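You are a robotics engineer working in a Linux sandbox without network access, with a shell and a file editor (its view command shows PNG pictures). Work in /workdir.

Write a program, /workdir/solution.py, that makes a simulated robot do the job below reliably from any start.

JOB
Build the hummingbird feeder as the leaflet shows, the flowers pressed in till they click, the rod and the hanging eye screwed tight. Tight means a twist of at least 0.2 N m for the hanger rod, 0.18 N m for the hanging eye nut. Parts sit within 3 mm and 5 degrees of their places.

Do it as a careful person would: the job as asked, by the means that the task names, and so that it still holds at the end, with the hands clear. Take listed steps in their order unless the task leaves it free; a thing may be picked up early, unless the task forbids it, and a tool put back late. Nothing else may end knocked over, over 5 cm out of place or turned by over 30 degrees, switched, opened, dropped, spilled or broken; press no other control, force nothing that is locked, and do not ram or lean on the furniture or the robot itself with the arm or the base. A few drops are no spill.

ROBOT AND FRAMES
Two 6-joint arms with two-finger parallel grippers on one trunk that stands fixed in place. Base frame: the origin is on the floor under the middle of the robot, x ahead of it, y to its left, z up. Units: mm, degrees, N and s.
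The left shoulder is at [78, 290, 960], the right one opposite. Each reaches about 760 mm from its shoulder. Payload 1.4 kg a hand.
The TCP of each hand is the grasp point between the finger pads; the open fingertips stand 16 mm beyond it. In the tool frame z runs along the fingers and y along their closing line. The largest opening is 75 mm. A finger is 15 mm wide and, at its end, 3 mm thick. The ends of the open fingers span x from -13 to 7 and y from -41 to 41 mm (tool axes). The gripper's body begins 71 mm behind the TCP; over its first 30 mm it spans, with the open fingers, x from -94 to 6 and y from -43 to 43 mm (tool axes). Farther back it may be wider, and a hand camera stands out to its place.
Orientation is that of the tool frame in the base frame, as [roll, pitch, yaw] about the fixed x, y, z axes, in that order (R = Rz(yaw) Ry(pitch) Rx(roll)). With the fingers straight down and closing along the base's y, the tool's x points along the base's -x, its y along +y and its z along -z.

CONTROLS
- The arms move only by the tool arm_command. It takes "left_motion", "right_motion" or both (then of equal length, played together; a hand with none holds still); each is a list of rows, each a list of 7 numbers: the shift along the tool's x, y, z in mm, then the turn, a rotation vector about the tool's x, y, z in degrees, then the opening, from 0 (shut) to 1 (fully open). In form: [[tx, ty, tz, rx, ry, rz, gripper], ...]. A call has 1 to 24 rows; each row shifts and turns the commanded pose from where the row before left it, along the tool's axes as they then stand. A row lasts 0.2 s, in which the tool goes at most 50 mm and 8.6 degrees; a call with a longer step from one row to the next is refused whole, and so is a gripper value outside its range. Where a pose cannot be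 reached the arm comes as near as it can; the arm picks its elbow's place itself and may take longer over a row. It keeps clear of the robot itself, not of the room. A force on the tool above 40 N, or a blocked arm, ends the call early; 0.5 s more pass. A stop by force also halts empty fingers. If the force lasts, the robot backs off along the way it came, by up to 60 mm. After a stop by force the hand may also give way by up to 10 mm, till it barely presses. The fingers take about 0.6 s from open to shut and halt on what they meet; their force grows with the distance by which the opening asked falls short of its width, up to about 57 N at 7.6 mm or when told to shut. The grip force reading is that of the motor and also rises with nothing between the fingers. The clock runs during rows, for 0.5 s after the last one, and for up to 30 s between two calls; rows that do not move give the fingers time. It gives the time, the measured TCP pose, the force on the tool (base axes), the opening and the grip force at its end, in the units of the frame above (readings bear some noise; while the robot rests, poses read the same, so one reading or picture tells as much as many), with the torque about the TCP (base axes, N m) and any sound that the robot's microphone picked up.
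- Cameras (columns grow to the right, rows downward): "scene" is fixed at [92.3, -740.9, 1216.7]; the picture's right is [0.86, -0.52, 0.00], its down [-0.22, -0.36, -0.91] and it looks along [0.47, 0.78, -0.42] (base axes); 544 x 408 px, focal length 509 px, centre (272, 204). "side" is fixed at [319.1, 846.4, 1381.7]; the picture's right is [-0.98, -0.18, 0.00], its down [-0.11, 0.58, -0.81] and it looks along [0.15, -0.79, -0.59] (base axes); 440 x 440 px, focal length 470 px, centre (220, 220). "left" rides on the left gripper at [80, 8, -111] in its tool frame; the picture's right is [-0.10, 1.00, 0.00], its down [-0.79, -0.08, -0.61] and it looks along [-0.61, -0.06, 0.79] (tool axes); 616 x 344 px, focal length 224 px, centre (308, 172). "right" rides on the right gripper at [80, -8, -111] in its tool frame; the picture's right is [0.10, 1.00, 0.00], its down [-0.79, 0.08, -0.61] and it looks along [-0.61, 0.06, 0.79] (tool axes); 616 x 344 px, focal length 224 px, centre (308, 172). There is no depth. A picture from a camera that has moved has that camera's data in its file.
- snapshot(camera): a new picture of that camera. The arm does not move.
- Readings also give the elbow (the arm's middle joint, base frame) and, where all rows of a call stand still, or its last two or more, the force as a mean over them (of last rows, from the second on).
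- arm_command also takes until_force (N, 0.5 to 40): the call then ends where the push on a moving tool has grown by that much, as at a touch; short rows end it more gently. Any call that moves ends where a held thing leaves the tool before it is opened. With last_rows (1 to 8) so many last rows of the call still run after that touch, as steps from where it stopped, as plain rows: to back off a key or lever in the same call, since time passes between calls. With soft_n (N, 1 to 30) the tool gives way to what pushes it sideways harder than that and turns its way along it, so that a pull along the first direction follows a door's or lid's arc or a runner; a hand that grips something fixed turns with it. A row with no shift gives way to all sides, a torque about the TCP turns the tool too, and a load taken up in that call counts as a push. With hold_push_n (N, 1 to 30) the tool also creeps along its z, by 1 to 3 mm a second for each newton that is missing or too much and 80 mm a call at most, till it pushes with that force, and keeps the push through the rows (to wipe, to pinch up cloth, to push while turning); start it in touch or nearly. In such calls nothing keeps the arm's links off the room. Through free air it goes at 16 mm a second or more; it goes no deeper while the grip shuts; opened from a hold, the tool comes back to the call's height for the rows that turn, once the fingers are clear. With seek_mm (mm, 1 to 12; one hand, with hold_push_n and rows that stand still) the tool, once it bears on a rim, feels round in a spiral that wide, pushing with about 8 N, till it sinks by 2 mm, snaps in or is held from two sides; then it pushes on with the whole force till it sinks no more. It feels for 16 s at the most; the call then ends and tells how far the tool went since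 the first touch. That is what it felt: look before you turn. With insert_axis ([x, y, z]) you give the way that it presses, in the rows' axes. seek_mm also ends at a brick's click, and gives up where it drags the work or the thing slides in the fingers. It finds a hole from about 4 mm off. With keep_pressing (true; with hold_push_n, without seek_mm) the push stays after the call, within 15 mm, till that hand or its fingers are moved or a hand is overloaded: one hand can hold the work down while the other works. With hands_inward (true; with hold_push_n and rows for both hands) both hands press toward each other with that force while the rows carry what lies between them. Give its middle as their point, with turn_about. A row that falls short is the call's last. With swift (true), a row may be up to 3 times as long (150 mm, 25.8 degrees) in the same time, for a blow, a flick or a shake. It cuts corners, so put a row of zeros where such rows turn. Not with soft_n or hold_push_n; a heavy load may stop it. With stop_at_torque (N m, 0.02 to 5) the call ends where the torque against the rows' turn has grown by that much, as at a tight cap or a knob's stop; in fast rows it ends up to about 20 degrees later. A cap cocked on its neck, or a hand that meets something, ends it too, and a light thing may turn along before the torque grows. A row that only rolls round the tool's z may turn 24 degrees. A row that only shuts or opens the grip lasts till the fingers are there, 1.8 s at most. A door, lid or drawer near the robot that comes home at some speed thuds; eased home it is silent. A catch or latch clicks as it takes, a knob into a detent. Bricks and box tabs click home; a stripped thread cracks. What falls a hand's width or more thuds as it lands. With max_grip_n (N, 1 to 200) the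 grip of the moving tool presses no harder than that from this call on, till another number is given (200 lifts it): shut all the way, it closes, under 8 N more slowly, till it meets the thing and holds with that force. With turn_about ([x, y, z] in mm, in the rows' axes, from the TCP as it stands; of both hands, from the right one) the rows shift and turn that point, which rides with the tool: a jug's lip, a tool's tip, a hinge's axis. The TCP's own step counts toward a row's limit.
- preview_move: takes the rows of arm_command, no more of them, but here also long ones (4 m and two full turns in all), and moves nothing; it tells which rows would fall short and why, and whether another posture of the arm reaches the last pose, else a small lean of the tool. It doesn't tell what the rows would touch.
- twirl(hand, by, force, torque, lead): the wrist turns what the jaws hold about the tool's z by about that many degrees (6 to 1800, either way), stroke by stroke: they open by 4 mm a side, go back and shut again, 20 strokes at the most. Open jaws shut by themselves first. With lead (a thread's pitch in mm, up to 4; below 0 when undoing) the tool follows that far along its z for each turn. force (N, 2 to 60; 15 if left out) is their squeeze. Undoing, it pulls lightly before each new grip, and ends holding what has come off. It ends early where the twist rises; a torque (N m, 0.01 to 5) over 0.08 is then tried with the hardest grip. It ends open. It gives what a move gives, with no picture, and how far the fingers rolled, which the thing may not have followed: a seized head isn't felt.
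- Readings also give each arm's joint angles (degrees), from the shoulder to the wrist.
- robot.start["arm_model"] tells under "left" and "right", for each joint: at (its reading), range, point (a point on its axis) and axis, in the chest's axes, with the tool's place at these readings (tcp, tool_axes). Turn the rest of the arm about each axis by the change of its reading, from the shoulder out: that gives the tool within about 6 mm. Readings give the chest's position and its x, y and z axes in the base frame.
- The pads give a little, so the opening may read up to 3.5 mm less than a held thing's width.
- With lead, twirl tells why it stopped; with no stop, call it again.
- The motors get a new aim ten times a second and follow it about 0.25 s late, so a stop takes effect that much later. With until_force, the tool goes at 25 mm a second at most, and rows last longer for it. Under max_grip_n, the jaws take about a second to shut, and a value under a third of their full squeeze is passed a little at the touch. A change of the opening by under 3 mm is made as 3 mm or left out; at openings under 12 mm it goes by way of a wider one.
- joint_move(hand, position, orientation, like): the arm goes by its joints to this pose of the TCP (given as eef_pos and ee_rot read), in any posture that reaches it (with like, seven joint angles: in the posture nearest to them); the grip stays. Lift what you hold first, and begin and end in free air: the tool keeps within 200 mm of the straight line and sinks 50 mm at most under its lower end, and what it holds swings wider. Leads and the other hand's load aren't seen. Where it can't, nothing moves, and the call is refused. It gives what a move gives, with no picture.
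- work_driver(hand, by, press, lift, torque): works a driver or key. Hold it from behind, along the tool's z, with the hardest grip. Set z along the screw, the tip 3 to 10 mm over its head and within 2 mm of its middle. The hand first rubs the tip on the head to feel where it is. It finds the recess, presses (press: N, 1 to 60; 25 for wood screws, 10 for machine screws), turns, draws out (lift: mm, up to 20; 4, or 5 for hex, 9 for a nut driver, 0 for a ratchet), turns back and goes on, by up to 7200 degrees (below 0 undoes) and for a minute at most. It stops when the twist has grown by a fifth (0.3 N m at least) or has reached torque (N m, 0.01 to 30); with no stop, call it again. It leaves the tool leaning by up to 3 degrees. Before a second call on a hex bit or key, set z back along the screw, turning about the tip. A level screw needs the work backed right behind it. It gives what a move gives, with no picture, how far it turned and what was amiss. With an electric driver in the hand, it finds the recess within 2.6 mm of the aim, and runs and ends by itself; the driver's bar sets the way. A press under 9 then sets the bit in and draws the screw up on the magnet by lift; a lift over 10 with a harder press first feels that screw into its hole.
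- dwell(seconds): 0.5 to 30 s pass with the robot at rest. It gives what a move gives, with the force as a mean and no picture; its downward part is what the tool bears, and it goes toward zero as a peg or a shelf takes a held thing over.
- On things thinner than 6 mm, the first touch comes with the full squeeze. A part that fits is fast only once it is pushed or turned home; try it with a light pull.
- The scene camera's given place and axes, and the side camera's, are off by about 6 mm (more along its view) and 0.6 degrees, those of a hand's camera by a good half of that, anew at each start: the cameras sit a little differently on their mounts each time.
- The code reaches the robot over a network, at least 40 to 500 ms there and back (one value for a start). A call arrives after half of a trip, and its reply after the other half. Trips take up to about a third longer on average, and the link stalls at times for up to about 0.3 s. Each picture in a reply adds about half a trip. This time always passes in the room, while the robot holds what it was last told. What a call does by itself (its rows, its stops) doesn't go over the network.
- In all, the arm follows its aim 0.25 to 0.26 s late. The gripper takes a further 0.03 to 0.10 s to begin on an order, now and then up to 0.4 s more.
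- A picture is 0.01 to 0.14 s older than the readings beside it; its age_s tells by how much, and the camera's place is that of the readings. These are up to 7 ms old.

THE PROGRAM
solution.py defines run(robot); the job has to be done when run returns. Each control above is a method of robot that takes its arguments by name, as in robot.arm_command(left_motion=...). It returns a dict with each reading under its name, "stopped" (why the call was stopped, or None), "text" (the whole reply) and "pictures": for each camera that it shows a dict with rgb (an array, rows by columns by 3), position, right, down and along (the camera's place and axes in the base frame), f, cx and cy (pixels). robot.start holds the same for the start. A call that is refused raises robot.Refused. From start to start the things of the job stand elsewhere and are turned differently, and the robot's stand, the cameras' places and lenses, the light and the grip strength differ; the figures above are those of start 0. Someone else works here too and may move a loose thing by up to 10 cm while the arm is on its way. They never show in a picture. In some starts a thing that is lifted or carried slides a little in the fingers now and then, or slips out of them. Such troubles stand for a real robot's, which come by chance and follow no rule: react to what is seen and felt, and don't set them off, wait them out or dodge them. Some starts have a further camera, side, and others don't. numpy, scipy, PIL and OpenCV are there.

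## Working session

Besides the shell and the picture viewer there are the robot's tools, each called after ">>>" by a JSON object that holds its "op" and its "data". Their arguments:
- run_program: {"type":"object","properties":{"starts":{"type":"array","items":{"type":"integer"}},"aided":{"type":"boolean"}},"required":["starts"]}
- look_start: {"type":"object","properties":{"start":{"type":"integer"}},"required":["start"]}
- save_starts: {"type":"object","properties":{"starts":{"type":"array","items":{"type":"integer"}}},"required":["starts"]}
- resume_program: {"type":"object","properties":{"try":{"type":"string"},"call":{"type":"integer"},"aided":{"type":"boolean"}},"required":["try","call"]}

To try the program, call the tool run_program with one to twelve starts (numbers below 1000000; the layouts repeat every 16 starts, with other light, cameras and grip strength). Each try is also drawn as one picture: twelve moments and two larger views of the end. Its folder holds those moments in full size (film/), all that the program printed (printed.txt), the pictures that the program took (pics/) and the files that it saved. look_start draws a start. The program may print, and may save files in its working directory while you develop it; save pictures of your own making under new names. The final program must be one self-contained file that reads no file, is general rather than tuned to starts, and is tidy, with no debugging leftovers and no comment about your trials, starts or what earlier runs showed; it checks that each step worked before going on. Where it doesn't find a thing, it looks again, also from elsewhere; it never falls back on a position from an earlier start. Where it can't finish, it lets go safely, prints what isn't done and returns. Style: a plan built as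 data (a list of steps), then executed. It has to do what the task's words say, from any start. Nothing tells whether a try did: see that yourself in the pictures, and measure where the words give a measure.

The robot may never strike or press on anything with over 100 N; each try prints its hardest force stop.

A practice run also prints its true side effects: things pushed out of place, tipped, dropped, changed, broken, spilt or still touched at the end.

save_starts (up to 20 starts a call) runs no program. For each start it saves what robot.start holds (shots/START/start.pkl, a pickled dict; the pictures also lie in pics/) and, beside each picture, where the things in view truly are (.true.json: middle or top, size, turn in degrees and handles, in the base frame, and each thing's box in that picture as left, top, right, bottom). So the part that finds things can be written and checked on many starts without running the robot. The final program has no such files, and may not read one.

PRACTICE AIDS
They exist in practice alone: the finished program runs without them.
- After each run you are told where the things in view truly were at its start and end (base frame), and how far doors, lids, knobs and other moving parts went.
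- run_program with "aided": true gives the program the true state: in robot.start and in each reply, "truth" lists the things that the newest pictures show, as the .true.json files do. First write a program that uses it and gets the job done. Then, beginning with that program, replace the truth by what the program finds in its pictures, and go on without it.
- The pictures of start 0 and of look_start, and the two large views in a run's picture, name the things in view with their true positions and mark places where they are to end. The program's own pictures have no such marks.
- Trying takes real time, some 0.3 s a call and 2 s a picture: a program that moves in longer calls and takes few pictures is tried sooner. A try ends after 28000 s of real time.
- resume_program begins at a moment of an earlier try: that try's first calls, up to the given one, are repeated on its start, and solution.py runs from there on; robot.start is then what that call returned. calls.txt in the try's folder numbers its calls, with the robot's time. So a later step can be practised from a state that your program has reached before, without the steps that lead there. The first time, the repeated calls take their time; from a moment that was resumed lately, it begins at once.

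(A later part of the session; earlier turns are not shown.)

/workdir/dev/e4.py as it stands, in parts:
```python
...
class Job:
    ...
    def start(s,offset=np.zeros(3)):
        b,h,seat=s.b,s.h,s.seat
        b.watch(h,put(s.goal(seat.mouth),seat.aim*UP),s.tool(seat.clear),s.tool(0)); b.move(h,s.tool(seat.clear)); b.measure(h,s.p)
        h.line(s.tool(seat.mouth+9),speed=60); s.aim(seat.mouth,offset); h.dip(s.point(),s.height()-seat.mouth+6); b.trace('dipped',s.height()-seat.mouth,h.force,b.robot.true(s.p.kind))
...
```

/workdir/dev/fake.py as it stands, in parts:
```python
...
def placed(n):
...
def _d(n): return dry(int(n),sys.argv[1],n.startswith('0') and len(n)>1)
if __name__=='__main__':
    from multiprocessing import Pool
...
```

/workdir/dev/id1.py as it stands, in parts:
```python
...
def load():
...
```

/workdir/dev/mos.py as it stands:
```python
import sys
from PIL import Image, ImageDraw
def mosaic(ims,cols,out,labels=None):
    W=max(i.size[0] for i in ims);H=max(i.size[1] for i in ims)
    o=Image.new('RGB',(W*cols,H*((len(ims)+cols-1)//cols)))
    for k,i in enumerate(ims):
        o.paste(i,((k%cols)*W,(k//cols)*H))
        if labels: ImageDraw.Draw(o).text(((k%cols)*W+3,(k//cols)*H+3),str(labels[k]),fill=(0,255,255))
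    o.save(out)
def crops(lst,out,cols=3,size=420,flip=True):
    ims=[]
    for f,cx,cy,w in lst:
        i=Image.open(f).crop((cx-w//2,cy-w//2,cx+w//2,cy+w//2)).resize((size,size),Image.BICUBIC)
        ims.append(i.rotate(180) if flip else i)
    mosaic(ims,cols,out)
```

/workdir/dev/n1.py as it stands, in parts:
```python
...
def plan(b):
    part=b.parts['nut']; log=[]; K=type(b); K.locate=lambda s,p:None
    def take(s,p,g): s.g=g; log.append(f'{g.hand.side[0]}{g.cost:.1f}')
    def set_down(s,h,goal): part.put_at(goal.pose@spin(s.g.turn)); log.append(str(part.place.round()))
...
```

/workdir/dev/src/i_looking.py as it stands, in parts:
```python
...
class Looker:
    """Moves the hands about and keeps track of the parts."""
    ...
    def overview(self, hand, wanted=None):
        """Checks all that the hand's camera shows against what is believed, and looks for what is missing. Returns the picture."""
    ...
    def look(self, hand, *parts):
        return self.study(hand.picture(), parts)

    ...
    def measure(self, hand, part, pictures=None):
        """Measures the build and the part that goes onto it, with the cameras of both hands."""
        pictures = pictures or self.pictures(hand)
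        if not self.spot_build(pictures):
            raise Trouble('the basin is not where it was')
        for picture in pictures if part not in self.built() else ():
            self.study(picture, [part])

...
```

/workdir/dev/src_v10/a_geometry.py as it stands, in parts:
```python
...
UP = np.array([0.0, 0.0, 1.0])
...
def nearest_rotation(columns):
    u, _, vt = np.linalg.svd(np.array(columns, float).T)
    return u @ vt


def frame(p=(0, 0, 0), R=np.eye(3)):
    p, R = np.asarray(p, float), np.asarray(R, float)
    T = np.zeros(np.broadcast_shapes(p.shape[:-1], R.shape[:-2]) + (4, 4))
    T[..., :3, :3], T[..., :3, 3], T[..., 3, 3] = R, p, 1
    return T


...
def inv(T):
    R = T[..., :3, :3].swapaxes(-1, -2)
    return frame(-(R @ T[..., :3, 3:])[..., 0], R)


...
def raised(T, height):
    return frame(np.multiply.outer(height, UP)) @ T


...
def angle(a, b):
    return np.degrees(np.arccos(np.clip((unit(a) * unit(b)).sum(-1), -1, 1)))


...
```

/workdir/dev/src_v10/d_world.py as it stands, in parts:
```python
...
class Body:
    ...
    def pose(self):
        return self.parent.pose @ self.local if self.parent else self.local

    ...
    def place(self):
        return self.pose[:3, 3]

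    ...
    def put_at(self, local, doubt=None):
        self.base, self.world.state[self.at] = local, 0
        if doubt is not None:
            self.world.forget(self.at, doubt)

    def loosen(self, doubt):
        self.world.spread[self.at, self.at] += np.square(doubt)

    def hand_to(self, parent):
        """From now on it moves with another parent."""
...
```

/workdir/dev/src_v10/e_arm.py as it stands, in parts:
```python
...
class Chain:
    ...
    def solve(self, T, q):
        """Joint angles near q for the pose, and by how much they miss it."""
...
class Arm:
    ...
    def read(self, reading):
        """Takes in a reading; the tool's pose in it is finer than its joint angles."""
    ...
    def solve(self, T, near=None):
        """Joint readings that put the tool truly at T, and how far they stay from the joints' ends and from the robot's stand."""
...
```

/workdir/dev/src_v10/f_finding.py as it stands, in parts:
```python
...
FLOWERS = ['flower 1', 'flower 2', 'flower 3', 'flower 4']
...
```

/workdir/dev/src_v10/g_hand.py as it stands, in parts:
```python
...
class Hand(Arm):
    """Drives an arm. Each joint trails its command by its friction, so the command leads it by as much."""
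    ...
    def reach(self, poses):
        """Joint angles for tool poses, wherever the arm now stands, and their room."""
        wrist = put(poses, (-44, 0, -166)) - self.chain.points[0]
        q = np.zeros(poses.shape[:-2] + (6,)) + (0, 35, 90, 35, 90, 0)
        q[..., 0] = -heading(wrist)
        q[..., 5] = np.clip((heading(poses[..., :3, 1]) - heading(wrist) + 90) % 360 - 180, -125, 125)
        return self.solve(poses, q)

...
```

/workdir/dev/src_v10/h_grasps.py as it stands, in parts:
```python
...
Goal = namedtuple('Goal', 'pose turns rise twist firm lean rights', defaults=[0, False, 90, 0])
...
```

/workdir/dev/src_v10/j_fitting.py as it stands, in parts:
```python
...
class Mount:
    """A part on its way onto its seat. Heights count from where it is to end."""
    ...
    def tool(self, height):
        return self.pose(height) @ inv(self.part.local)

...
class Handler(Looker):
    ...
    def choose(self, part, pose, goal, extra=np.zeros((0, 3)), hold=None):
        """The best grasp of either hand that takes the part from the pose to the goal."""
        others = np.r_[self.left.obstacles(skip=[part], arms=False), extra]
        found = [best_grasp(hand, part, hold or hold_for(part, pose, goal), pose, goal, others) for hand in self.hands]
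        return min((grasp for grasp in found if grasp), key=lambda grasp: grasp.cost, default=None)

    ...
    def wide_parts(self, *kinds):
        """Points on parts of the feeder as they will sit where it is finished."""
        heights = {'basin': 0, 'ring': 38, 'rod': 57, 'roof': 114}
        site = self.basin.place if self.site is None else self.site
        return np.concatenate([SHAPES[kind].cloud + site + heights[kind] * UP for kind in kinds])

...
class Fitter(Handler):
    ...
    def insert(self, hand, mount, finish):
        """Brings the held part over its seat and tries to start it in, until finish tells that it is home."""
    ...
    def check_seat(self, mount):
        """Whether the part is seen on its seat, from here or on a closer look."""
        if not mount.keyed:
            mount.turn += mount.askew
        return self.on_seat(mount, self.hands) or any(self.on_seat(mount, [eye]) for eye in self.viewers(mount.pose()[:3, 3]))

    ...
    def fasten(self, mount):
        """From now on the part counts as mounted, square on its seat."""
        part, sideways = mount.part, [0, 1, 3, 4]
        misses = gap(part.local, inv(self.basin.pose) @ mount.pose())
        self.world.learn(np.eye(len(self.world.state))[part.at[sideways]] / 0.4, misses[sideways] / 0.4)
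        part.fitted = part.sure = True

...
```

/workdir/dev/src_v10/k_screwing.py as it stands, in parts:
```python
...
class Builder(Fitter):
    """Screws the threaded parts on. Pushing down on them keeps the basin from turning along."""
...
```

View /tmp/a452.png

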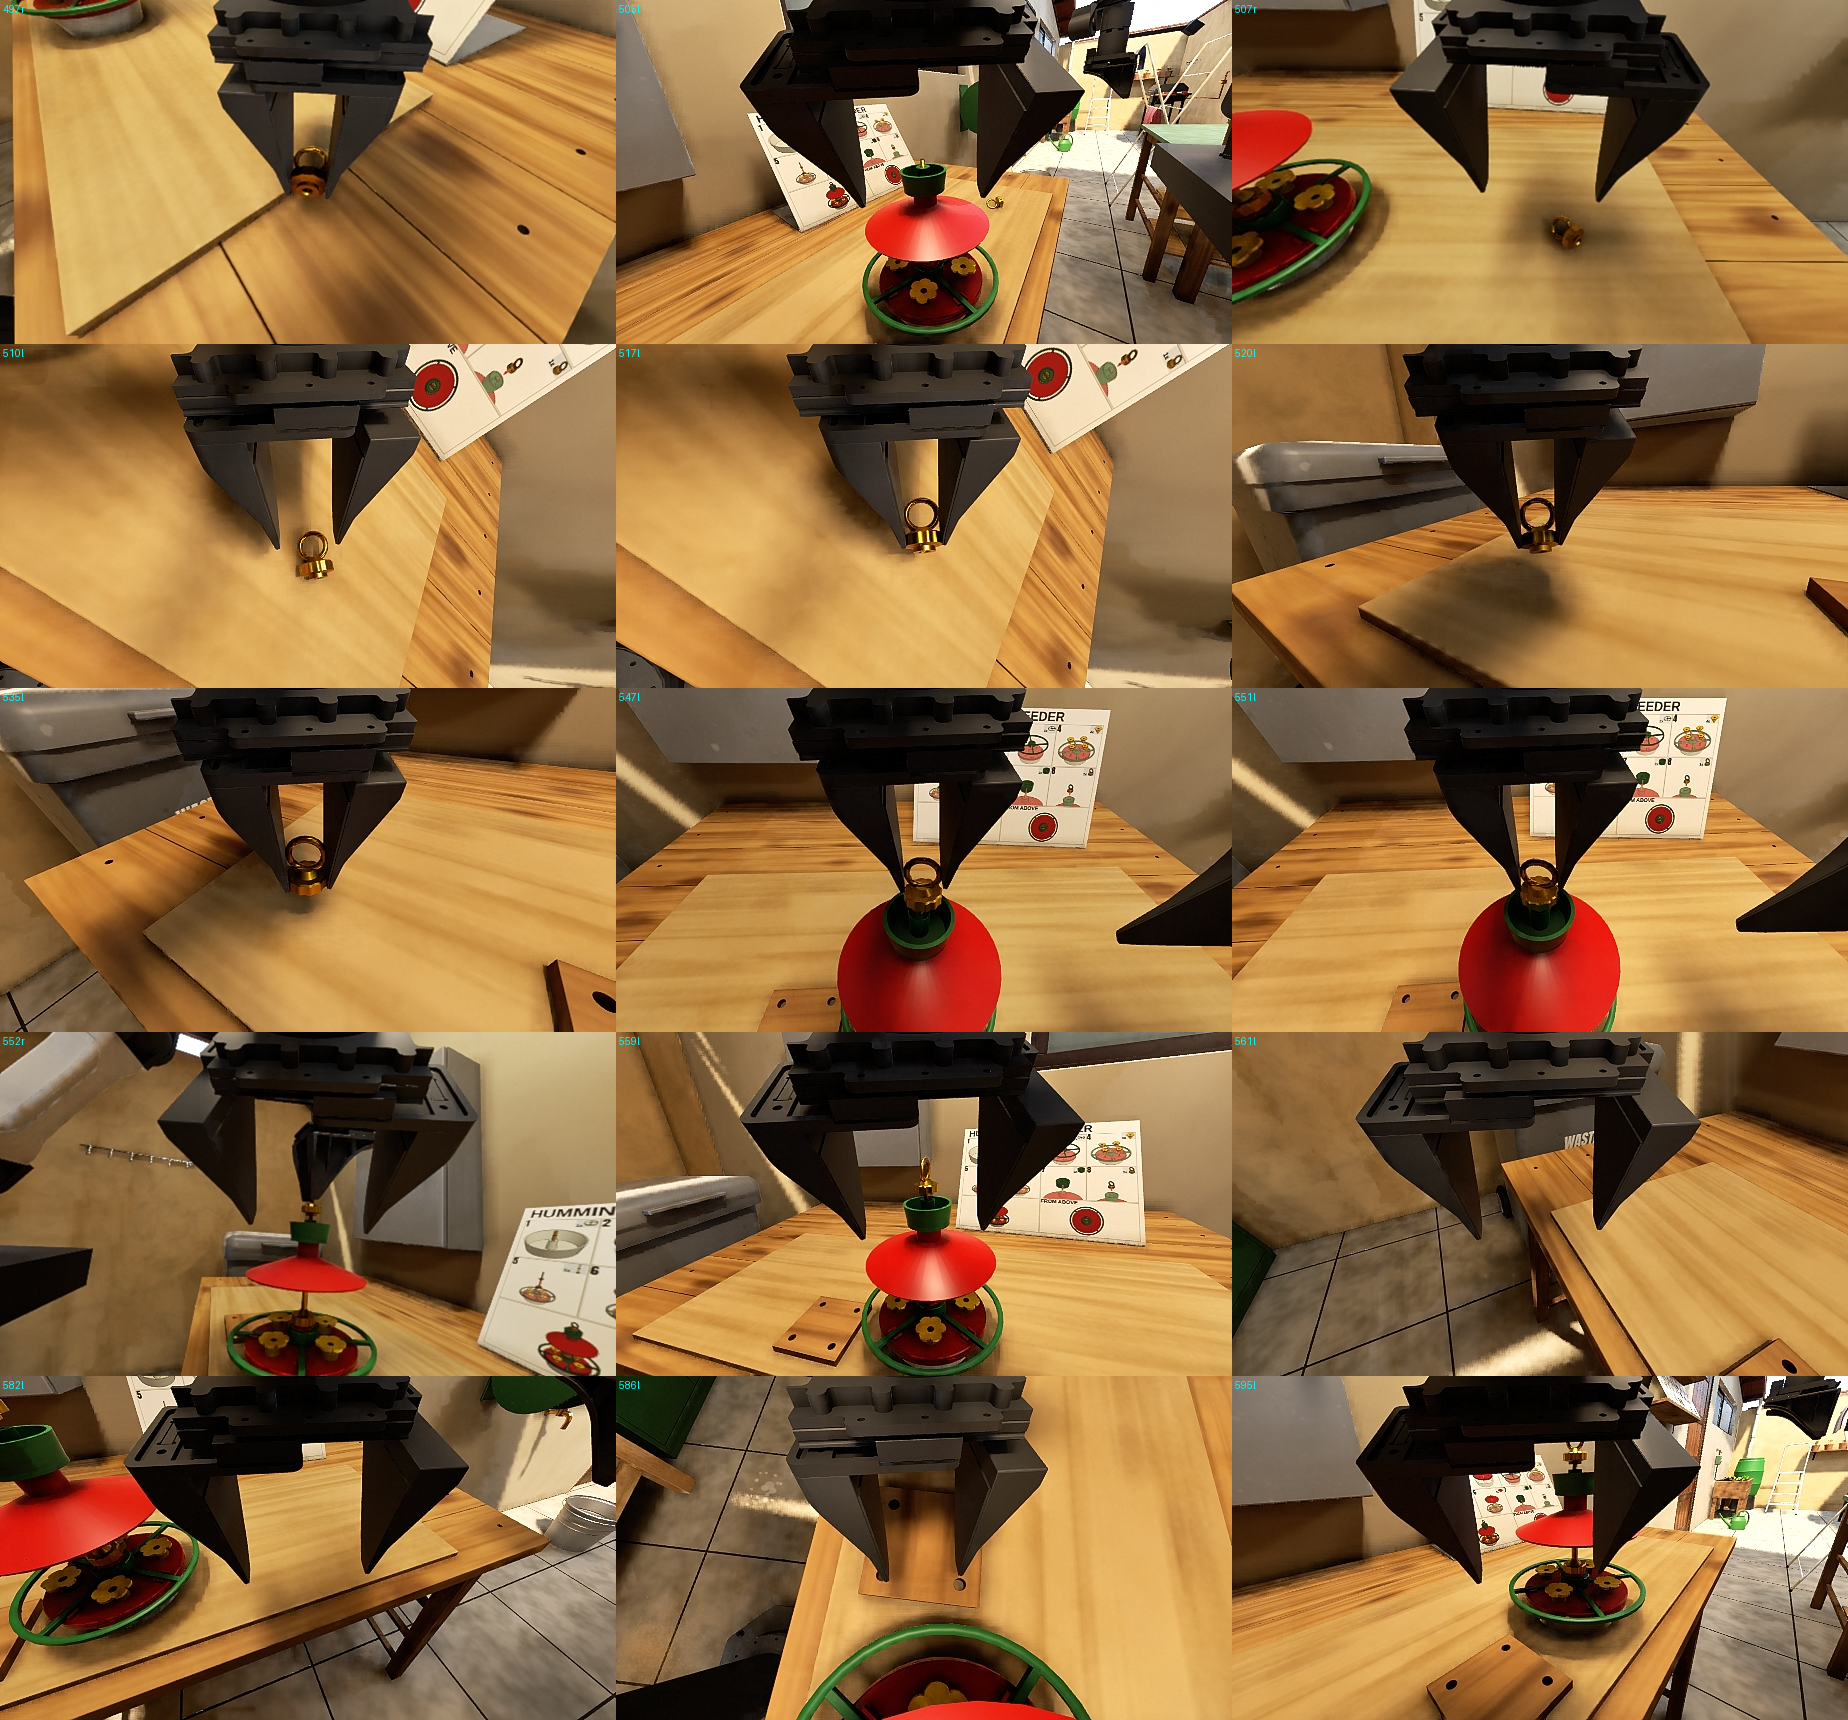

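View /tmp/a443.png

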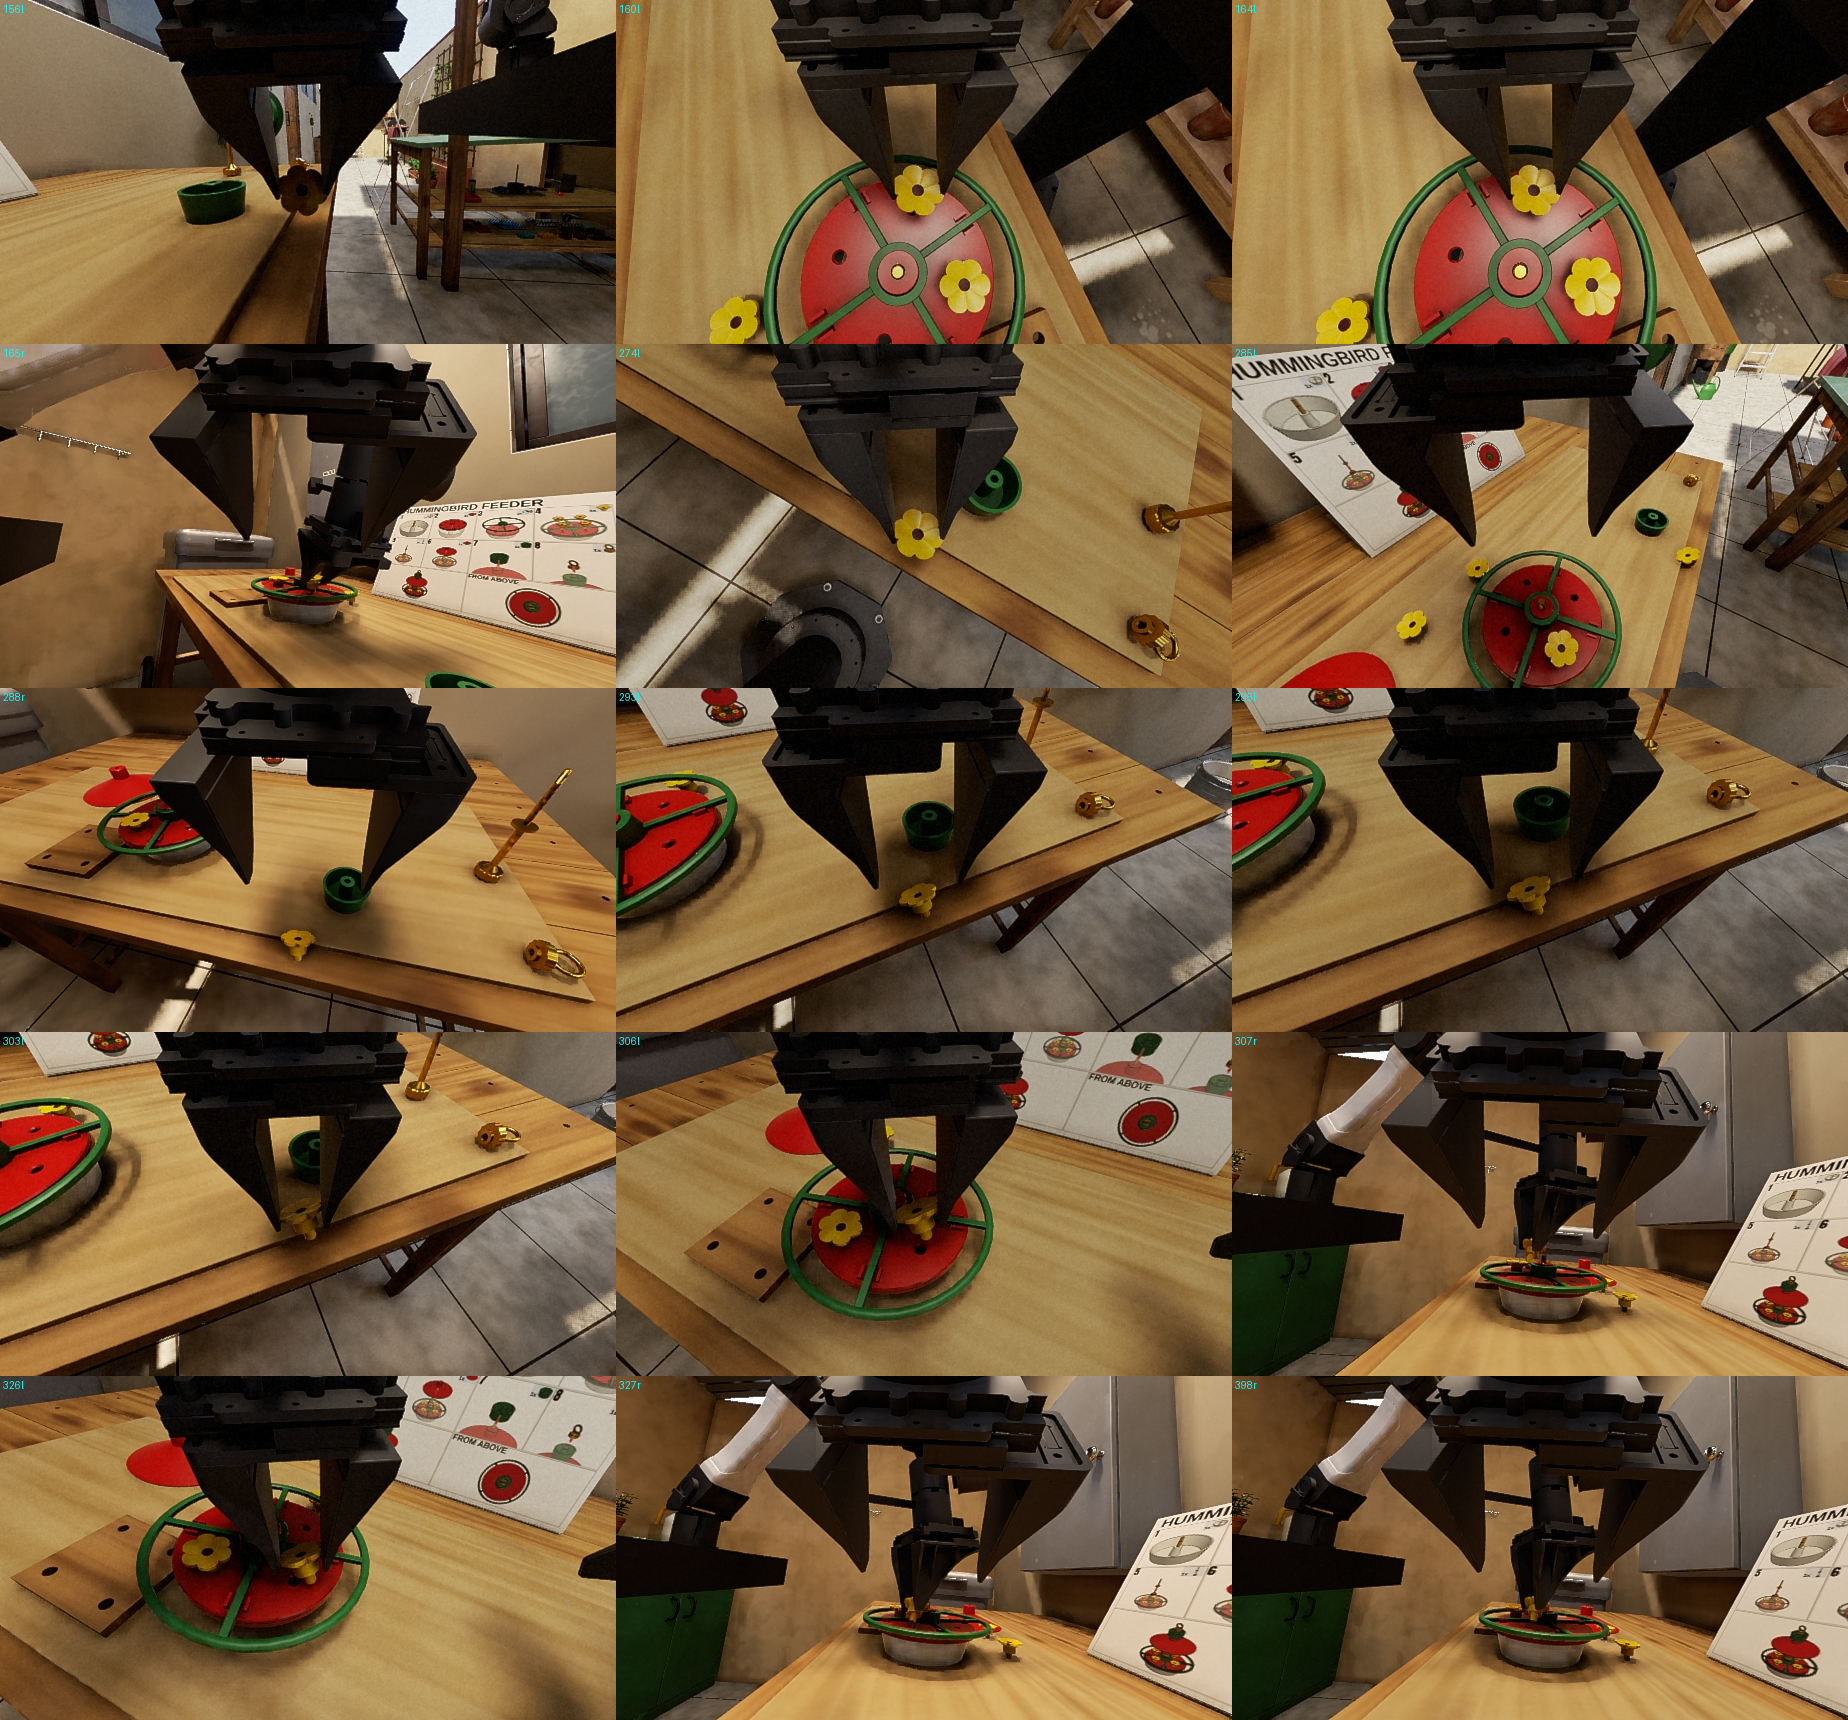

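```bash
cd /workdir/dev; python3 - <<'E'
import json,glob,numpy as np
from mos import *
def lst(run,a,b):
    o=[]
    for f in sorted(glob.glob(f'/workdir/runs/{run}/pics/*.json')):
        n=f.split('/')[-1]; k=int(n[:3])
        if a<=k<=b:
            p=json.load(open(f))['position']
            o.append(f"{k}{n[4]}({p[0]:.0f},{p[1]:.0f},{p[2]:.0f})")
    print(run,' '.join(o))
lst('027_start443',95,160); lst('027_start443',398,500)
E
```

```text
027_start443 95l(295,262,967) 98l(300,291,930) 100l(304,289,895) 105l(307,288,908) 109l(366,237,940) 110r(302,-25,924) 112l(372,234,929) 113r(302,-25,924) 115l(372,234,929) 116r(302,-24,925) 119l(372,233,929) 120r(302,-24,925) 122l(371,234,930) 123r(303,-24,925) 125l(373,236,930) 126r(303,-23,925) 129l(372,236,919) 130r(303,-23,925) 132l(373,236,917) 133r(303,-23,925) 138l(370,235,960) 139r(303,-22,925) 141r(280,-114,956) 145l(332,144,815) 147l(336,122,792) 156l(337,106,809) 160l(498,168,964)
027_start443 398r(462,-129,846) 401l(382,117,910) 402r(462,-129,846) 404l(383,117,910) 405r(462,-129,846) 410l(299,46,893) 421l(388,161,1041) 423r(342,-120,947) 425l(242,384,1113) 427l(365,325,1066) 429r(254,-274,1107) 431r(338,-122,946) 435l(202,64,812) 436l(202,64,812) 442l(413,254,1044) 444r(277,-71,982) 448l(194,-88,802) 450l(217,-76,784) 460l(383,199,1044) 462r(314,-110,981) 464l(388,294,984) 467r(309,-111,971) 469l(243,383,1114) 471l(367,326,1068) 473r(256,-272,1107) 475r(313,-101,984) 478l(230,-116,846) 479l(230,-116,845) 485l(393,228,1045) 488r(308,-78,957) 491l(371,-37,948) 492l(371,-37,948) 498l(440,279,1047) 500r(277,-38,966)
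```

```bash
cd /workdir/dev; cat > n10.py <<'E'
from fake import *
def build(n,basin,cup,kinds):
    F,b=placed(n); P=b.parts
    b.world.board
    b.basin.put_at(frame((*basin,b.basin.place[2]))); P['cup'].put_at(frame((*cup,P['cup'].place[2])))
    for k in ('cover','ring','roof'): b.homes[P[k]]=P[k].place
    for k in kinds:
        m=Mount(P[k]); P[k].hand_to(b.basin); P[k].put_at(inv(b.basin.pose)@m.pose()); P[k].fitted=True
    if 'ring' in kinds:
        for i,f in enumerate(FLOWERS):
            m=Mount(P[f],i); P[f].hand_to(b.basin); P[f].put_at(inv(b.basin.pose)@m.pose()); P[f].fitted=True
    return b
def cost(b,extra=np.zeros((0,3))):
    c=b.parts['cup']; g=b.choose(c,c.pose,Goal(c.pose,[0.],30),extra)
    return g and f'{g.hand.side[0]}{g.cost:.1f}'
if __name__=='__main__':
  for basin in ((479,215),(492,219)):
    for d in ((0,0),(12,0),(-12,0),(0,15),(0,-15),(20,15)):
        B=np.add(basin,d); C=np.add((628,161),d); o=[]
        b=build(10,B,C,['cover']); o+=[cost(b),'later',cost(b,b.wide_parts('basin','ring','rod','roof'))]
        b=build(10,B,C,['cover','ring','rod']); o+=['| rod on',cost(b),'later',cost(b,b.wide_parts('roof'))]
        b=build(10,B,C,['cover','ring','rod','roof']); o+=['| roof on',cost(b)]
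        print(basin,d,*o,flush=True)
E
time python3 n10.py
```

```text
(479, 215) (0, 0) l1.7 later l8.1 | rod on l1.7 later l8.1 | roof on l8.1
(479, 215) (12, 0) l1.8 later l14.1 | rod on l1.8 later l14.1 | roof on l14.1
(479, 215) (-12, 0) l1.7 later l5.7 | rod on l1.7 later l5.7 | roof on l5.7
(479, 215) (0, 15) l1.7 later l7.8 | rod on l1.7 later l7.8 | roof on l7.6
(479, 215) (0, -15) l1.7 later l11.1 | rod on l1.7 later l11.1 | roof on l11.1
(479, 215) (20, 15) l2.5 later None | rod on l2.5 later l17.0 | roof on l17.0
(492, 219) (0, 0) l1.7 later None | rod on l1.7 later None | roof on None
(492, 219) (12, 0) l1.8 later None | rod on l1.8 later None | roof on None
(492, 219) (-12, 0) l1.7 later l9.9 | rod on l1.7 later l9.9 | roof on l9.9
(492, 219) (0, 15) l1.7 later l12.4 | rod on l1.7 later l12.4 | roof on l12.4
(492, 219) (0, -15) l1.7 later None | rod on l1.7 later None | roof on None
(492, 219) (20, 15) l2.5 later None | rod on l2.5 later None | roof on None
real	0m15.734s
user	0m19.027s
sys	0m0.147s
```

>>> {"op": "save_starts", "data": {"starts": [442,452]}}

```text
shots/442: start.pkl, pics/000_scene.true.json, pics/000_right.true.json, pics/000_left.true.json, pics/000_side.true.json
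shots/452: start.pkl, pics/000_scene.true.json, pics/000_right.true.json, pics/000_left.true.json, pics/000_side.true.json
```

```bash
cd /workdir/dev; cat src/e_arm.py; sed -n 1,140p src/d_world.py; grep -n "class Picture" -A32 src/c_pictures.py; cat core.py
```

```text
# ---------------------------------------------------------------- arms

JOINTS = [0, 1, 3, 4, 5, 6]
ELBOW_RANGE = (28.5, 157.0)

# The robot keeps a hand's camera, whose outer end is this point of the tool, ahead of its own stand or above it.
CAMERA_END = (92.0, 0.0, -118.0)
STAND_FRONT, STAND_TOP = 180.0, 900.0


def read_pose(reading, side):
    return frame(reading[side + '_eef_pos'], Rotation.from_euler('xyz', reading[side + '_ee_rot'], degrees=True).as_matrix())


class Chain:
    """An arm as its motors know it. Takes one set of joint angles or many."""

    def __init__(self, start, side):
        model, chest = start['arm_model'][side], np.array(start['chest position'], float)
        self.zero, self.limits = np.array(model['at'])[JOINTS], np.array(model['range'], float)[JOINTS].T
        self.limits[:, 2] = ELBOW_RANGE
        self.points, self.axes = np.array(model['point'])[JOINTS] + chest, unit(np.array(model['axis'])[JOINTS])
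        self.tool = frame(model['tcp'] + chest, nearest_rotation(model['tool_axes']))
        self.twists = np.zeros((6, 4, 4))
        self.twists[:, :3, :3] = np.cross(np.eye(3), self.axes[:, None])
        self.twists[:, :3, 3] = np.cross(self.points, self.axes)

    def links(self, q):
        """The tool's pose, and a point and the axis of each joint."""
        a = np.radians(q - self.zero)[..., None, None]
        E = np.eye(4) + np.sin(a) * self.twists + (1 - np.cos(a)) * (self.twists @ self.twists)
        for i in range(1, 6):
            E[..., i, :, :] = E[..., i - 1, :, :] @ E[..., i, :, :]
        R = E[..., :3, :3]
        return E[..., 5, :, :] @ self.tool, (R @ self.points[..., None])[..., 0] + E[..., :3, 3], (R @ self.axes[..., None])[..., 0]

    def jacobian(self, q):
        T, points, axes = self.links(q)
        return T, np.concatenate([np.radians(np.cross(axes, T[..., None, :3, 3] - points)), axes], -1).swapaxes(-1, -2)

    def loads(self, q):
        """How hard the gripper's weight pulls on each joint."""
        T, points, axes = self.links(q)
        return (np.cross(put(T, (-40, 0, -80))[..., None, :] - points, -UP) * axes).sum(-1) / 160

    def solve(self, T, q):
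        """Joint angles near q for the pose, and by how much they miss it."""
        q = np.broadcast_to(np.maximum(q, self.limits[0] - 12), T.shape[:-2] + (6,))
        for _ in range(14):
            F, J = self.jacobian(q)
            miss = gap(F, T)
            if np.abs(miss).max() < 2e-3:
                break
            Jt = J.swapaxes(-1, -2)
            step = np.linalg.solve(Jt @ J + 1e-3 * np.eye(6), Jt @ miss[..., None])[..., 0]
            q = q + step * np.minimum(1, 35 / (np.abs(step).max(-1, keepdims=True) + 1e-9))
            q = np.clip(q, self.limits[0] - 12, self.limits[1] + 12)
        return q, np.abs(miss).max(-1)


class Arm:
    """An arm as it truly stands: its joints are offset, have play and bend under the gripper's weight.

    Its camera always has the same view of a held part, so it misjudges that part's distance by the same amount each time.
    """
    PLAY = np.array([0.12, 0.06, 0.06, 0.08, 0.1, 0.15])
    fitted = False

    def __init__(self, world, start, side):
        self.world, self.side, self.chain = world, side, Chain(start, side)
        self.offset = world.unknowns([1.0, 1.0, 1.0, 1.8, 1.8, 4.0])
        self.play = world.unknowns(self.PLAY)
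        self.bend = world.unknowns([0, 0.12, 0.12, 0.3, 0.4, 0], np.array([0, 0.05, 0.08, 0.7, 0.5, 0]))
        self.shoulder = Body(world, None, frame(self.chain.points[0]), [2, 2, 2, 0.6, 0.6, 0])
        picture = start['pictures'][side]
        eye = frame(picture['position'], nearest_rotation([picture['right'], picture['down'], picture['along']]))
        self.camera = Body(world, self, inv(read_pose(start, side)) @ eye, [3, 3, 3, 0.35, 0.35, 0.35])
        self.q, self.held, self.misjudged = self.chain.zero, None, world.unknowns([0.0])[0]
        self.read(start)
        world.arms.append(self)

    def read(self, reading):
        """Takes in a reading; the tool's pose in it is finer than its joint angles."""
        q = np.array(reading[self.side + '_joint angles'])[JOINTS]
        T, J = self.chain.jacobian(q)
        weight = np.array([0.3, 0.3, 0.3, 1, 1, 1])
        J = weight[:, None] * J
        q = q + np.linalg.solve(J.T @ J + np.eye(6), J.T @ (weight * gap(T, read_pose(reading, self.side))))
        travel, world = np.abs(q - self.q), self.world
        kept = np.ones(len(world.state))
        kept[self.play] = np.exp(-np.maximum(travel - 0.04, 0) / 1.0)
        world.state, world.spread = world.state * kept, world.spread * np.outer(kept, kept)
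        world.spread[self.play, self.play] += self.PLAY ** 2 * (1 - kept[self.play] ** 2)
        world.spread[self.offset, self.offset] += 4e-5 * travel
        self.q, self.load, self.width, self.memo = q, self.chain.loads(q), reading[self.side + '_grip_width'], None

    def leeway(self):
        return np.zeros(len(self.world.state))

    def errors(self, load):
        state = self.world.state
        return state[self.offset] + state[self.play] + state[self.bend] * load

    @property
    def mount(self):
        return self.shoulder.local @ inv(self.shoulder.base)

    def pose_at(self, q):
        return self.mount @ self.chain.links(q + self.errors(self.chain.loads(q)))[0]

    def kinematics(self):
        key = self.world.state[self.offset[0]:self.shoulder.at[-1] + 1].tobytes()
        if self.memo is None or self.memo[0] != key:
            T, J = self.chain.jacobian(self.q + self.errors(self.load))
            self.memo = key, self.mount @ T, J
        return self.memo[1:]

    @property
    def pose(self):
        return self.kinematics()[0]

    def jacobian(self):
        T, by_joint = self.kinematics()
        J = lever(T[:3, 3] - self.shoulder.place) @ self.shoulder.jacobian()
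        J[:, self.offset] = J[:, self.play] = by_joint
        J[:, self.bend] = by_joint * self.load
        return J

    def solve(self, T, near=None):
        """Joint readings that put the tool truly at T, and how far they stay from the joints' ends and from the robot's stand."""
        q, miss = self.chain.solve(inv(self.mount) @ T, self.q if near is None else near)
        q = q - self.errors(self.chain.loads(q - self.errors(0)))
        room = np.minimum(q - self.chain.limits[0], self.chain.limits[1] - q).min(-1)
        end = put(self.chain.links(q)[0], CAMERA_END)
        room = np.minimum(room, np.maximum(end[..., 0] - STAND_FRONT, end[..., 2] - STAND_TOP))
        return q, np.where(miss < 0.1, room, -99.0)

    def blocks(self, pose=None, width=None):
        pose, width = self.pose if pose is None else pose, self.width if width is None else width
        jaws = [pose @ frame((0, side * width / 2, 0), np.diag([1.0, side, 1.0])) for side in (1, -1)]
        return [(jaw, block) for jaw in jaws for block in FINGER] + [(pose, block) for block in PALM]


# ---------------------------------------------------------------- what is where

Fit = namedtuple('Fit', 'state rows misses quality count')


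class Body:
    """A camera or a part: an uncertain pose in the frame of its parent (None: the room)."""

    def __init__(self, world, parent, base, doubt, kind=None):
        self.world, self.parent, self.base, self.kind = world, parent, base, kind
        self.at = world.unknowns(doubt)
        self.known = self.sure = self.fitted = self.level = False

    @property
    def shape(self):
        return SHAPES[self.kind]

    @property
    def local(self):
        return moved(self.base, self.world.state[self.at])

    @property
    def pose(self):
        return self.parent.pose @ self.local if self.parent else self.local

    @property
    def place(self):
        return self.pose[:3, 3]

    @property
    def carried(self):
        return isinstance(self.parent, Arm) or self.parent is not None and self.parent.carried

    @property
    def cloud(self):
        """Points on the part and on what is mounted on it, in its own frame."""
        return np.concatenate([self.shape.cloud] + [put(part.local, part.cloud) for part in self.world.things() if part.parent is self])

    def jacobian(self):
        above = self.parent.pose if self.parent else np.eye(4)
        J = lever(self.place - above[:3, 3]) @ self.parent.jacobian() if self.parent else np.zeros((6, len(self.world.state)))
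        J[:, self.at] += np.kron(np.eye(2), above[:3, :3])
        return J

    def leeway(self):
        """How far it may move by itself for each unknown: slide on the table, slip in the fingers or settle on its seat."""
        if self.fitted:
            return self.parent.leeway()
        give = np.zeros(len(self.world.state))
        give[self.at] = (1, 0.15, 1, 0.6, 1.5, 0.6) if self.carried else 1 if self.parent else (1, 1, 0.15, 0.1, 0.1, 1)
        return give

    def put_at(self, local, doubt=None):
        self.base, self.world.state[self.at] = local, 0
        if doubt is not None:
            self.world.forget(self.at, doubt)

    def loosen(self, doubt):
        self.world.spread[self.at, self.at] += np.square(doubt)

    def hand_to(self, parent):
        """From now on it moves with another parent."""
        pose, J = self.pose, self.jacobian()
        self.parent = parent
        self.put_at(inv(parent.pose) @ pose if parent else pose)
        now = self.jacobian()
        own, now[:, self.at] = now[:, self.at].copy(), 0
        F = np.eye(len(self.world.state))
        F[self.at] = own.T @ (J - now)
        self.world.spread = F @ self.world.spread @ F.T


class World:
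    """A Kalman filter over the errors of the arms, the mounts of the cameras and the poses of the parts."""

    def __init__(self):
        self.state, self.spread, self.arms, self.parts = np.zeros(0), np.zeros((0, 0)), [], {}
        self.table, self.leads, self.doubted = self.unknowns([12.0], [735.0]), [], []

    def unknowns(self, doubt, guess=0.0):
        at = len(self.state) + np.arange(len(doubt))
        self.state, self.spread = np.r_[self.state, guess + np.zeros(len(at))], np.pad(self.spread, (0, len(at)))
        self.spread[at, at] = np.square(doubt)
        return at

    @property
    def board(self):
        return self.state[self.table[0]] + BOARD

    def things(self):
        return [part for part in self.parts.values() if part.known]

    def forget(self, at, doubt, guess=0.0):
        self.state[at] = guess
        self.spread[at] = self.spread[:, at] = 0
        self.spread[at, at] = np.square(doubt)

    def gain(self, rows, spread):
        return np.linalg.solve(rows @ spread @ rows.T + np.eye(len(rows)), rows @ spread).T

    def learn(self, rows, misses):
        """Takes in that rows times the change of the state should be misses, give or take 1."""
        K = self.gain(rows, self.spread)
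        self.state = self.state + K @ misses
        self.spread = self.spread - K @ rows @ self.spread
        self.spread = (self.spread + self.spread.T) / 2

    def surprise(self, rows, misses, spread=None):
        spread = self.spread if spread is None else spread
        return misses @ np.linalg.solve(rows @ spread @ rows.T + np.eye(len(rows)), misses)

    def seen_from(self, camera, body):
        """The body's pose in the camera's axes, and how that changes with the state."""
        eye, pose, arm = camera.pose, body.pose, camera.parent
        G = np.kron(np.eye(2), eye[:3, :3].T) @ (body.jacobian() - lever(pose[:3, 3] - eye[:3, 3]) @ camera.jacobian())
        sight = unit(inv(camera.local)[:3, 3]) * (body is arm.held)
        G[:3, arm.misjudged] = sight
        return frame(sight * self.state[arm.misjudged]) @ inv(eye) @ pose, G

    def past_parts(self, eye, points, skip):
        """Which of the points no part but skip hides from the eye."""
        clear, sight = np.ones(len(points), bool), unit(points - eye)
        for part in self.things():
            pose = part.pose
            if part is not skip and norm(np.cross(put(pose, part.shape.middle) - eye, sight)).min() < part.shape.size:
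                back = inv(pose)
                clear &= ~hidden(part.shape.solid, put(back, eye), put(back, points))
        return clear

    def in_sight(self, eye, points, skip):
        """Which of the points no gripper and no other part hides from the eye."""
        clear = self.past_parts(eye, points, skip)
        for arm in self.arms if not isinstance(skip, Arm) else ():
            for pose, block in arm.blocks():
                back = inv(pose)
                clear &= ~block.hides(put(back, eye), put(back, points), 1.2)
        return clear

84:class Picture:
85-    """One picture of a hand's camera. Points are given in the camera's axes."""
86-
87-    def __init__(self, camera, data):
88-        self.camera, self.rgb, self.f = camera, data['rgb'].astype(np.float32), data['f']
89-        self.centre, self.size = np.array([data['cx'], data['cy']]) - 0.5, np.array(self.rgb.shape[1::-1])
90-
91-    @cached_property
92-    def smooth(self):
93-        return cv2.GaussianBlur(self.rgb, (0, 0), 0.7)
94-
95-    @cached_property
96-    def ground(self):
97-        return cv2.medianBlur(self.smooth.astype(np.uint8), 61).astype(np.float32)
98-
99-    def pixel(self, points):
100-        return self.centre + self.f * points[..., :2] / np.maximum(points[..., 2:], 1)
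101-
102-    def ray(self, pixel):
103-        return unit(np.append((pixel - self.centre) / self.f, 1))
104-
105-    def within(self, points, border=4):
106-        pixel = self.pixel(points)
107-        return (points[..., 2] > 20) & ((pixel > border) & (pixel < self.size - 1 - border)).all(-1)
108-
109-    def sample(self, pixel, exact=False):
110-        image, how = (self.rgb, cv2.INTER_CUBIC) if exact else (self.smooth, cv2.INTER_LINEAR)
111-        return np.maximum(cv2.remap(image, pixel.astype(np.float32), None, how, borderMode=cv2.BORDER_REPLICATE), 0)
112-
113-    def normals(self, C, outline):
114-        points = put(C, outline.points)
115-        pixel = self.pixel(points)
116-        along, out = (self.pixel(points + 0.1 * way @ C[:3, :3].T) - pixel for way in (outline.tangents, outline.outward))
import glob,os
V=os.environ.get("V","")
_d=os.path.dirname(os.path.abspath(__file__))
for _f in sorted(glob.glob(_d+'/src/[a-y]_*.py')): exec(compile(open(_f).read(),_f,'exec'))
import pickle,time,json,sys
np.set_printoptions(precision=2,suppress=True,linewidth=200)
exec(open(_d+'/devlib.py').read()); np.set_printoptions(precision=2)
```

```bash
cd /workdir/dev; cat > n11.py <<'E'
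from dv import *
import core
Looker.trace=Hand.trace=lambda *a,**k:None
class Tape:
    """hands the recorded pictures of a clean try to a builder, with joint readings from the camera's read place"""
    Refused=RuntimeError
    def __init__(s,run,n):
        s.run=run; s.start=pickle.load(open(f'/workdir/shots/{n}/start.pkl','rb')); s.b=Builder(s); s.last={}
    def show(s,name,width=75.):
        side='left' if name[-1]=='l' else 'right'; f=f'/workdir/runs/{s.run}/pics/{name[:-1].zfill(3)}_{side}'
        d=json.load(open(f+'.json')); d['rgb']=np.array(Image.open(f+'.png').convert('RGB')); h=getattr(s.b,side)
        T=frame(d['position'],nearest_rotation([d['right'],d['down'],d['along']]))@inv(h.camera.base)
        q=h.chain.solve(T,h.reach(T)[0])[0]
        h.read({side+'_joint angles':np.insert(q,2,0),side+'_eef_pos':T[:3,3],side+'_ee_rot':Rotation.from_matrix(T[:3,:3]).as_euler('xyz',degrees=True),side+'_grip_width':width})
        s.last[side]=d; return h
    def snapshot(s,camera): return dict(pictures={camera:s.last[camera]})
def state(b): return ' '.join(f"{n}{'' if p.sure else '?'}({p.place[0]:.0f},{p.place[1]:.0f},{p.place[2]:.0f}|{angle(p.pose[:3,2],UP):.0f})" for n,p in b.parts.items() if p.known)
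if __name__=='__main__':
    t=Tape('027_start442',442); b=t.b
    for n in ('2l','5l','8r','11r','13l','16l'):
        b.overview(t.show(n)); print(n,state(b),flush=True)
    c=b.parts['cup']
    for e in (np.zeros((0,3)),b.wide_parts('basin','ring','rod','roof')):
        g=b.choose(c,c.pose,Goal(c.pose,[0.],30),e); print(g and g.cost)
E
time python3 n11.py
```

```text
2l basin(495,215,748|0) ring(476,-48,748|0) cover(455,527,748|0) roof(670,366,748|0) flower 1(537,397,745|0) flower 2(395,228,747|0)
5l basin(491,217,749|0) ring(468,-46,749|0) cover(455,529,749|0) roof(668,365,749|0) cup(643,166,748|0) flower 1(532,398,749|0) flower 2(391,232,747|0) flower 3(585,537,746|0) flower 4(604,62,747|0)
8r basin(487,206,744|0) ring(453,-55,744|0) cover(464,520,744|0) roof(670,347,744|0) cup(637,149,743|0) flower 1(535,385,745|0) flower 2(387,225,743|0) flower 3(594,522,742|0) flower 4(593,47,742|0) rod(515,-183,740|0) nut(329,78,744|0)
11r basin(484,202,744|0) ring(448,-59,744|0) cover(463,516,744|0) roof(668,342,744|0) cup(633,144,742|0) flower 1(533,381,745|0) flower 2(384,222,742|0) flower 3(594,517,741|0) flower 4(587,44,744|0) rod(510,-189,741|0) nut(323,76,744|0)
13l basin(484,203,744|0) ring(448,-58,744|0) cover(463,517,744|0) roof(667,342,744|0) cup(633,145,743|0) flower 1(534,381,744|0) flower 2(384,222,742|0) flower 3(593,517,743|0) flower 4(587,45,744|0) rod(508,-189,744|0) nut(323,77,745|0)
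16l basin(483,204,743|0) ring(448,-58,743|0) cover(463,517,743|0) roof(667,343,743|0) cup(632,146,742|0) flower 1(533,382,743|0) flower 2(384,223,741|0) flower 3(590,517,743|0) flower 4(587,46,743|0) rod(508,-188,743|0) nut(322,77,744|0)
1.825346582852807
8.017155096986698
real	0m15.431s
user	0m28.297s
sys	0m0.230s
```

```bash
cd /workdir/dev; cat > n12.py <<'E'
from n11 import *
t=Tape('027_start442',442); b=t.b; P=b.parts
for n in ('2l','5l','8r','11r','13l','16l'): b.overview(t.show(n))
cov=P['cover']; c=P['cup']
def costs(tag):
    o=[]
    for e in (np.zeros((0,3)),b.wide_parts('basin','ring','rod','roof')):
        g=b.choose(c,c.pose,Goal(c.pose,[0.],30),e); o.append(g and (g.hand.side,round(g.cost,1),round(angle(g.tool[:3,2],-UP))))
    print(tag,'basin',b.basin.place,'cup',c.place,'board %.1f'%b.world.board,o,flush=True)
for n in ('18l','21l'): h=t.show(n,46); b.look(h,cov)
costs('21'); b.homes[cov]=cov.place
h=b.left; T=json.load(open('/workdir/runs/027_start442/pics/028_left.json'))
h=t.show('28l',24.6); h.held=cov; cov.put_at(raised(cov.pose,28)); cov.hand_to(h); cov.loosen([4,4,4,4,4,4]); print(b.look(h,cov))
for l,r in (('32l','33r'),('36l','37r'),('39l','40r'),('43l','44r')):
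    t.show(l,24.6); t.show(r); b.measure(h,cov); costs(l)
h.held=None; cov.hand_to(b.basin); m=Mount(cov); t.show('50l',39); t.show('51r'); print(b.check_seat(m)); b.fasten(m); costs('51')
E
time python3 n12.py
```

```text
21 basin [483.15 203.72 743.55] cup [632.22 146.29 742.73] board 743.6 [('left', np.float64(1.8), 30), ('left', np.float64(8.0), 38)]
{<core.Body object at 0x7f1ff9557020>: np.float64(0.9056383990779706)}
32l basin [482.59 202.61 743.06] cup [631.44 144.7  742.3 ] board 743.1 [('left', np.float64(1.9), 30), ('left', np.float64(8.2), 38)]
36l basin [482.67 202.46 743.11] cup [631.55 144.53 742.36] board 743.2 [('left', np.float64(1.9), 30), ('left', np.float64(8.2), 38)]
39l basin [482.71 202.36 743.11] cup [631.59 144.4  742.37] board 743.2 [('left', np.float64(1.9), 30), ('left', np.float64(8.3), 38)]
43l basin [477.54 204.26 742.86] cup [631.79 144.35 742.15] board 742.9 [('left', np.float64(1.9), 30), ('left', np.float64(4.6), 38)]
True
51 basin [477.81 204.42 742.82] cup [631.78 144.33 742.12] board 742.9 [('left', np.float64(1.9), 30), ('left', np.float64(4.6), 38)]
real	0m21.024s
user	0m37.060s
sys	0m0.188s
```

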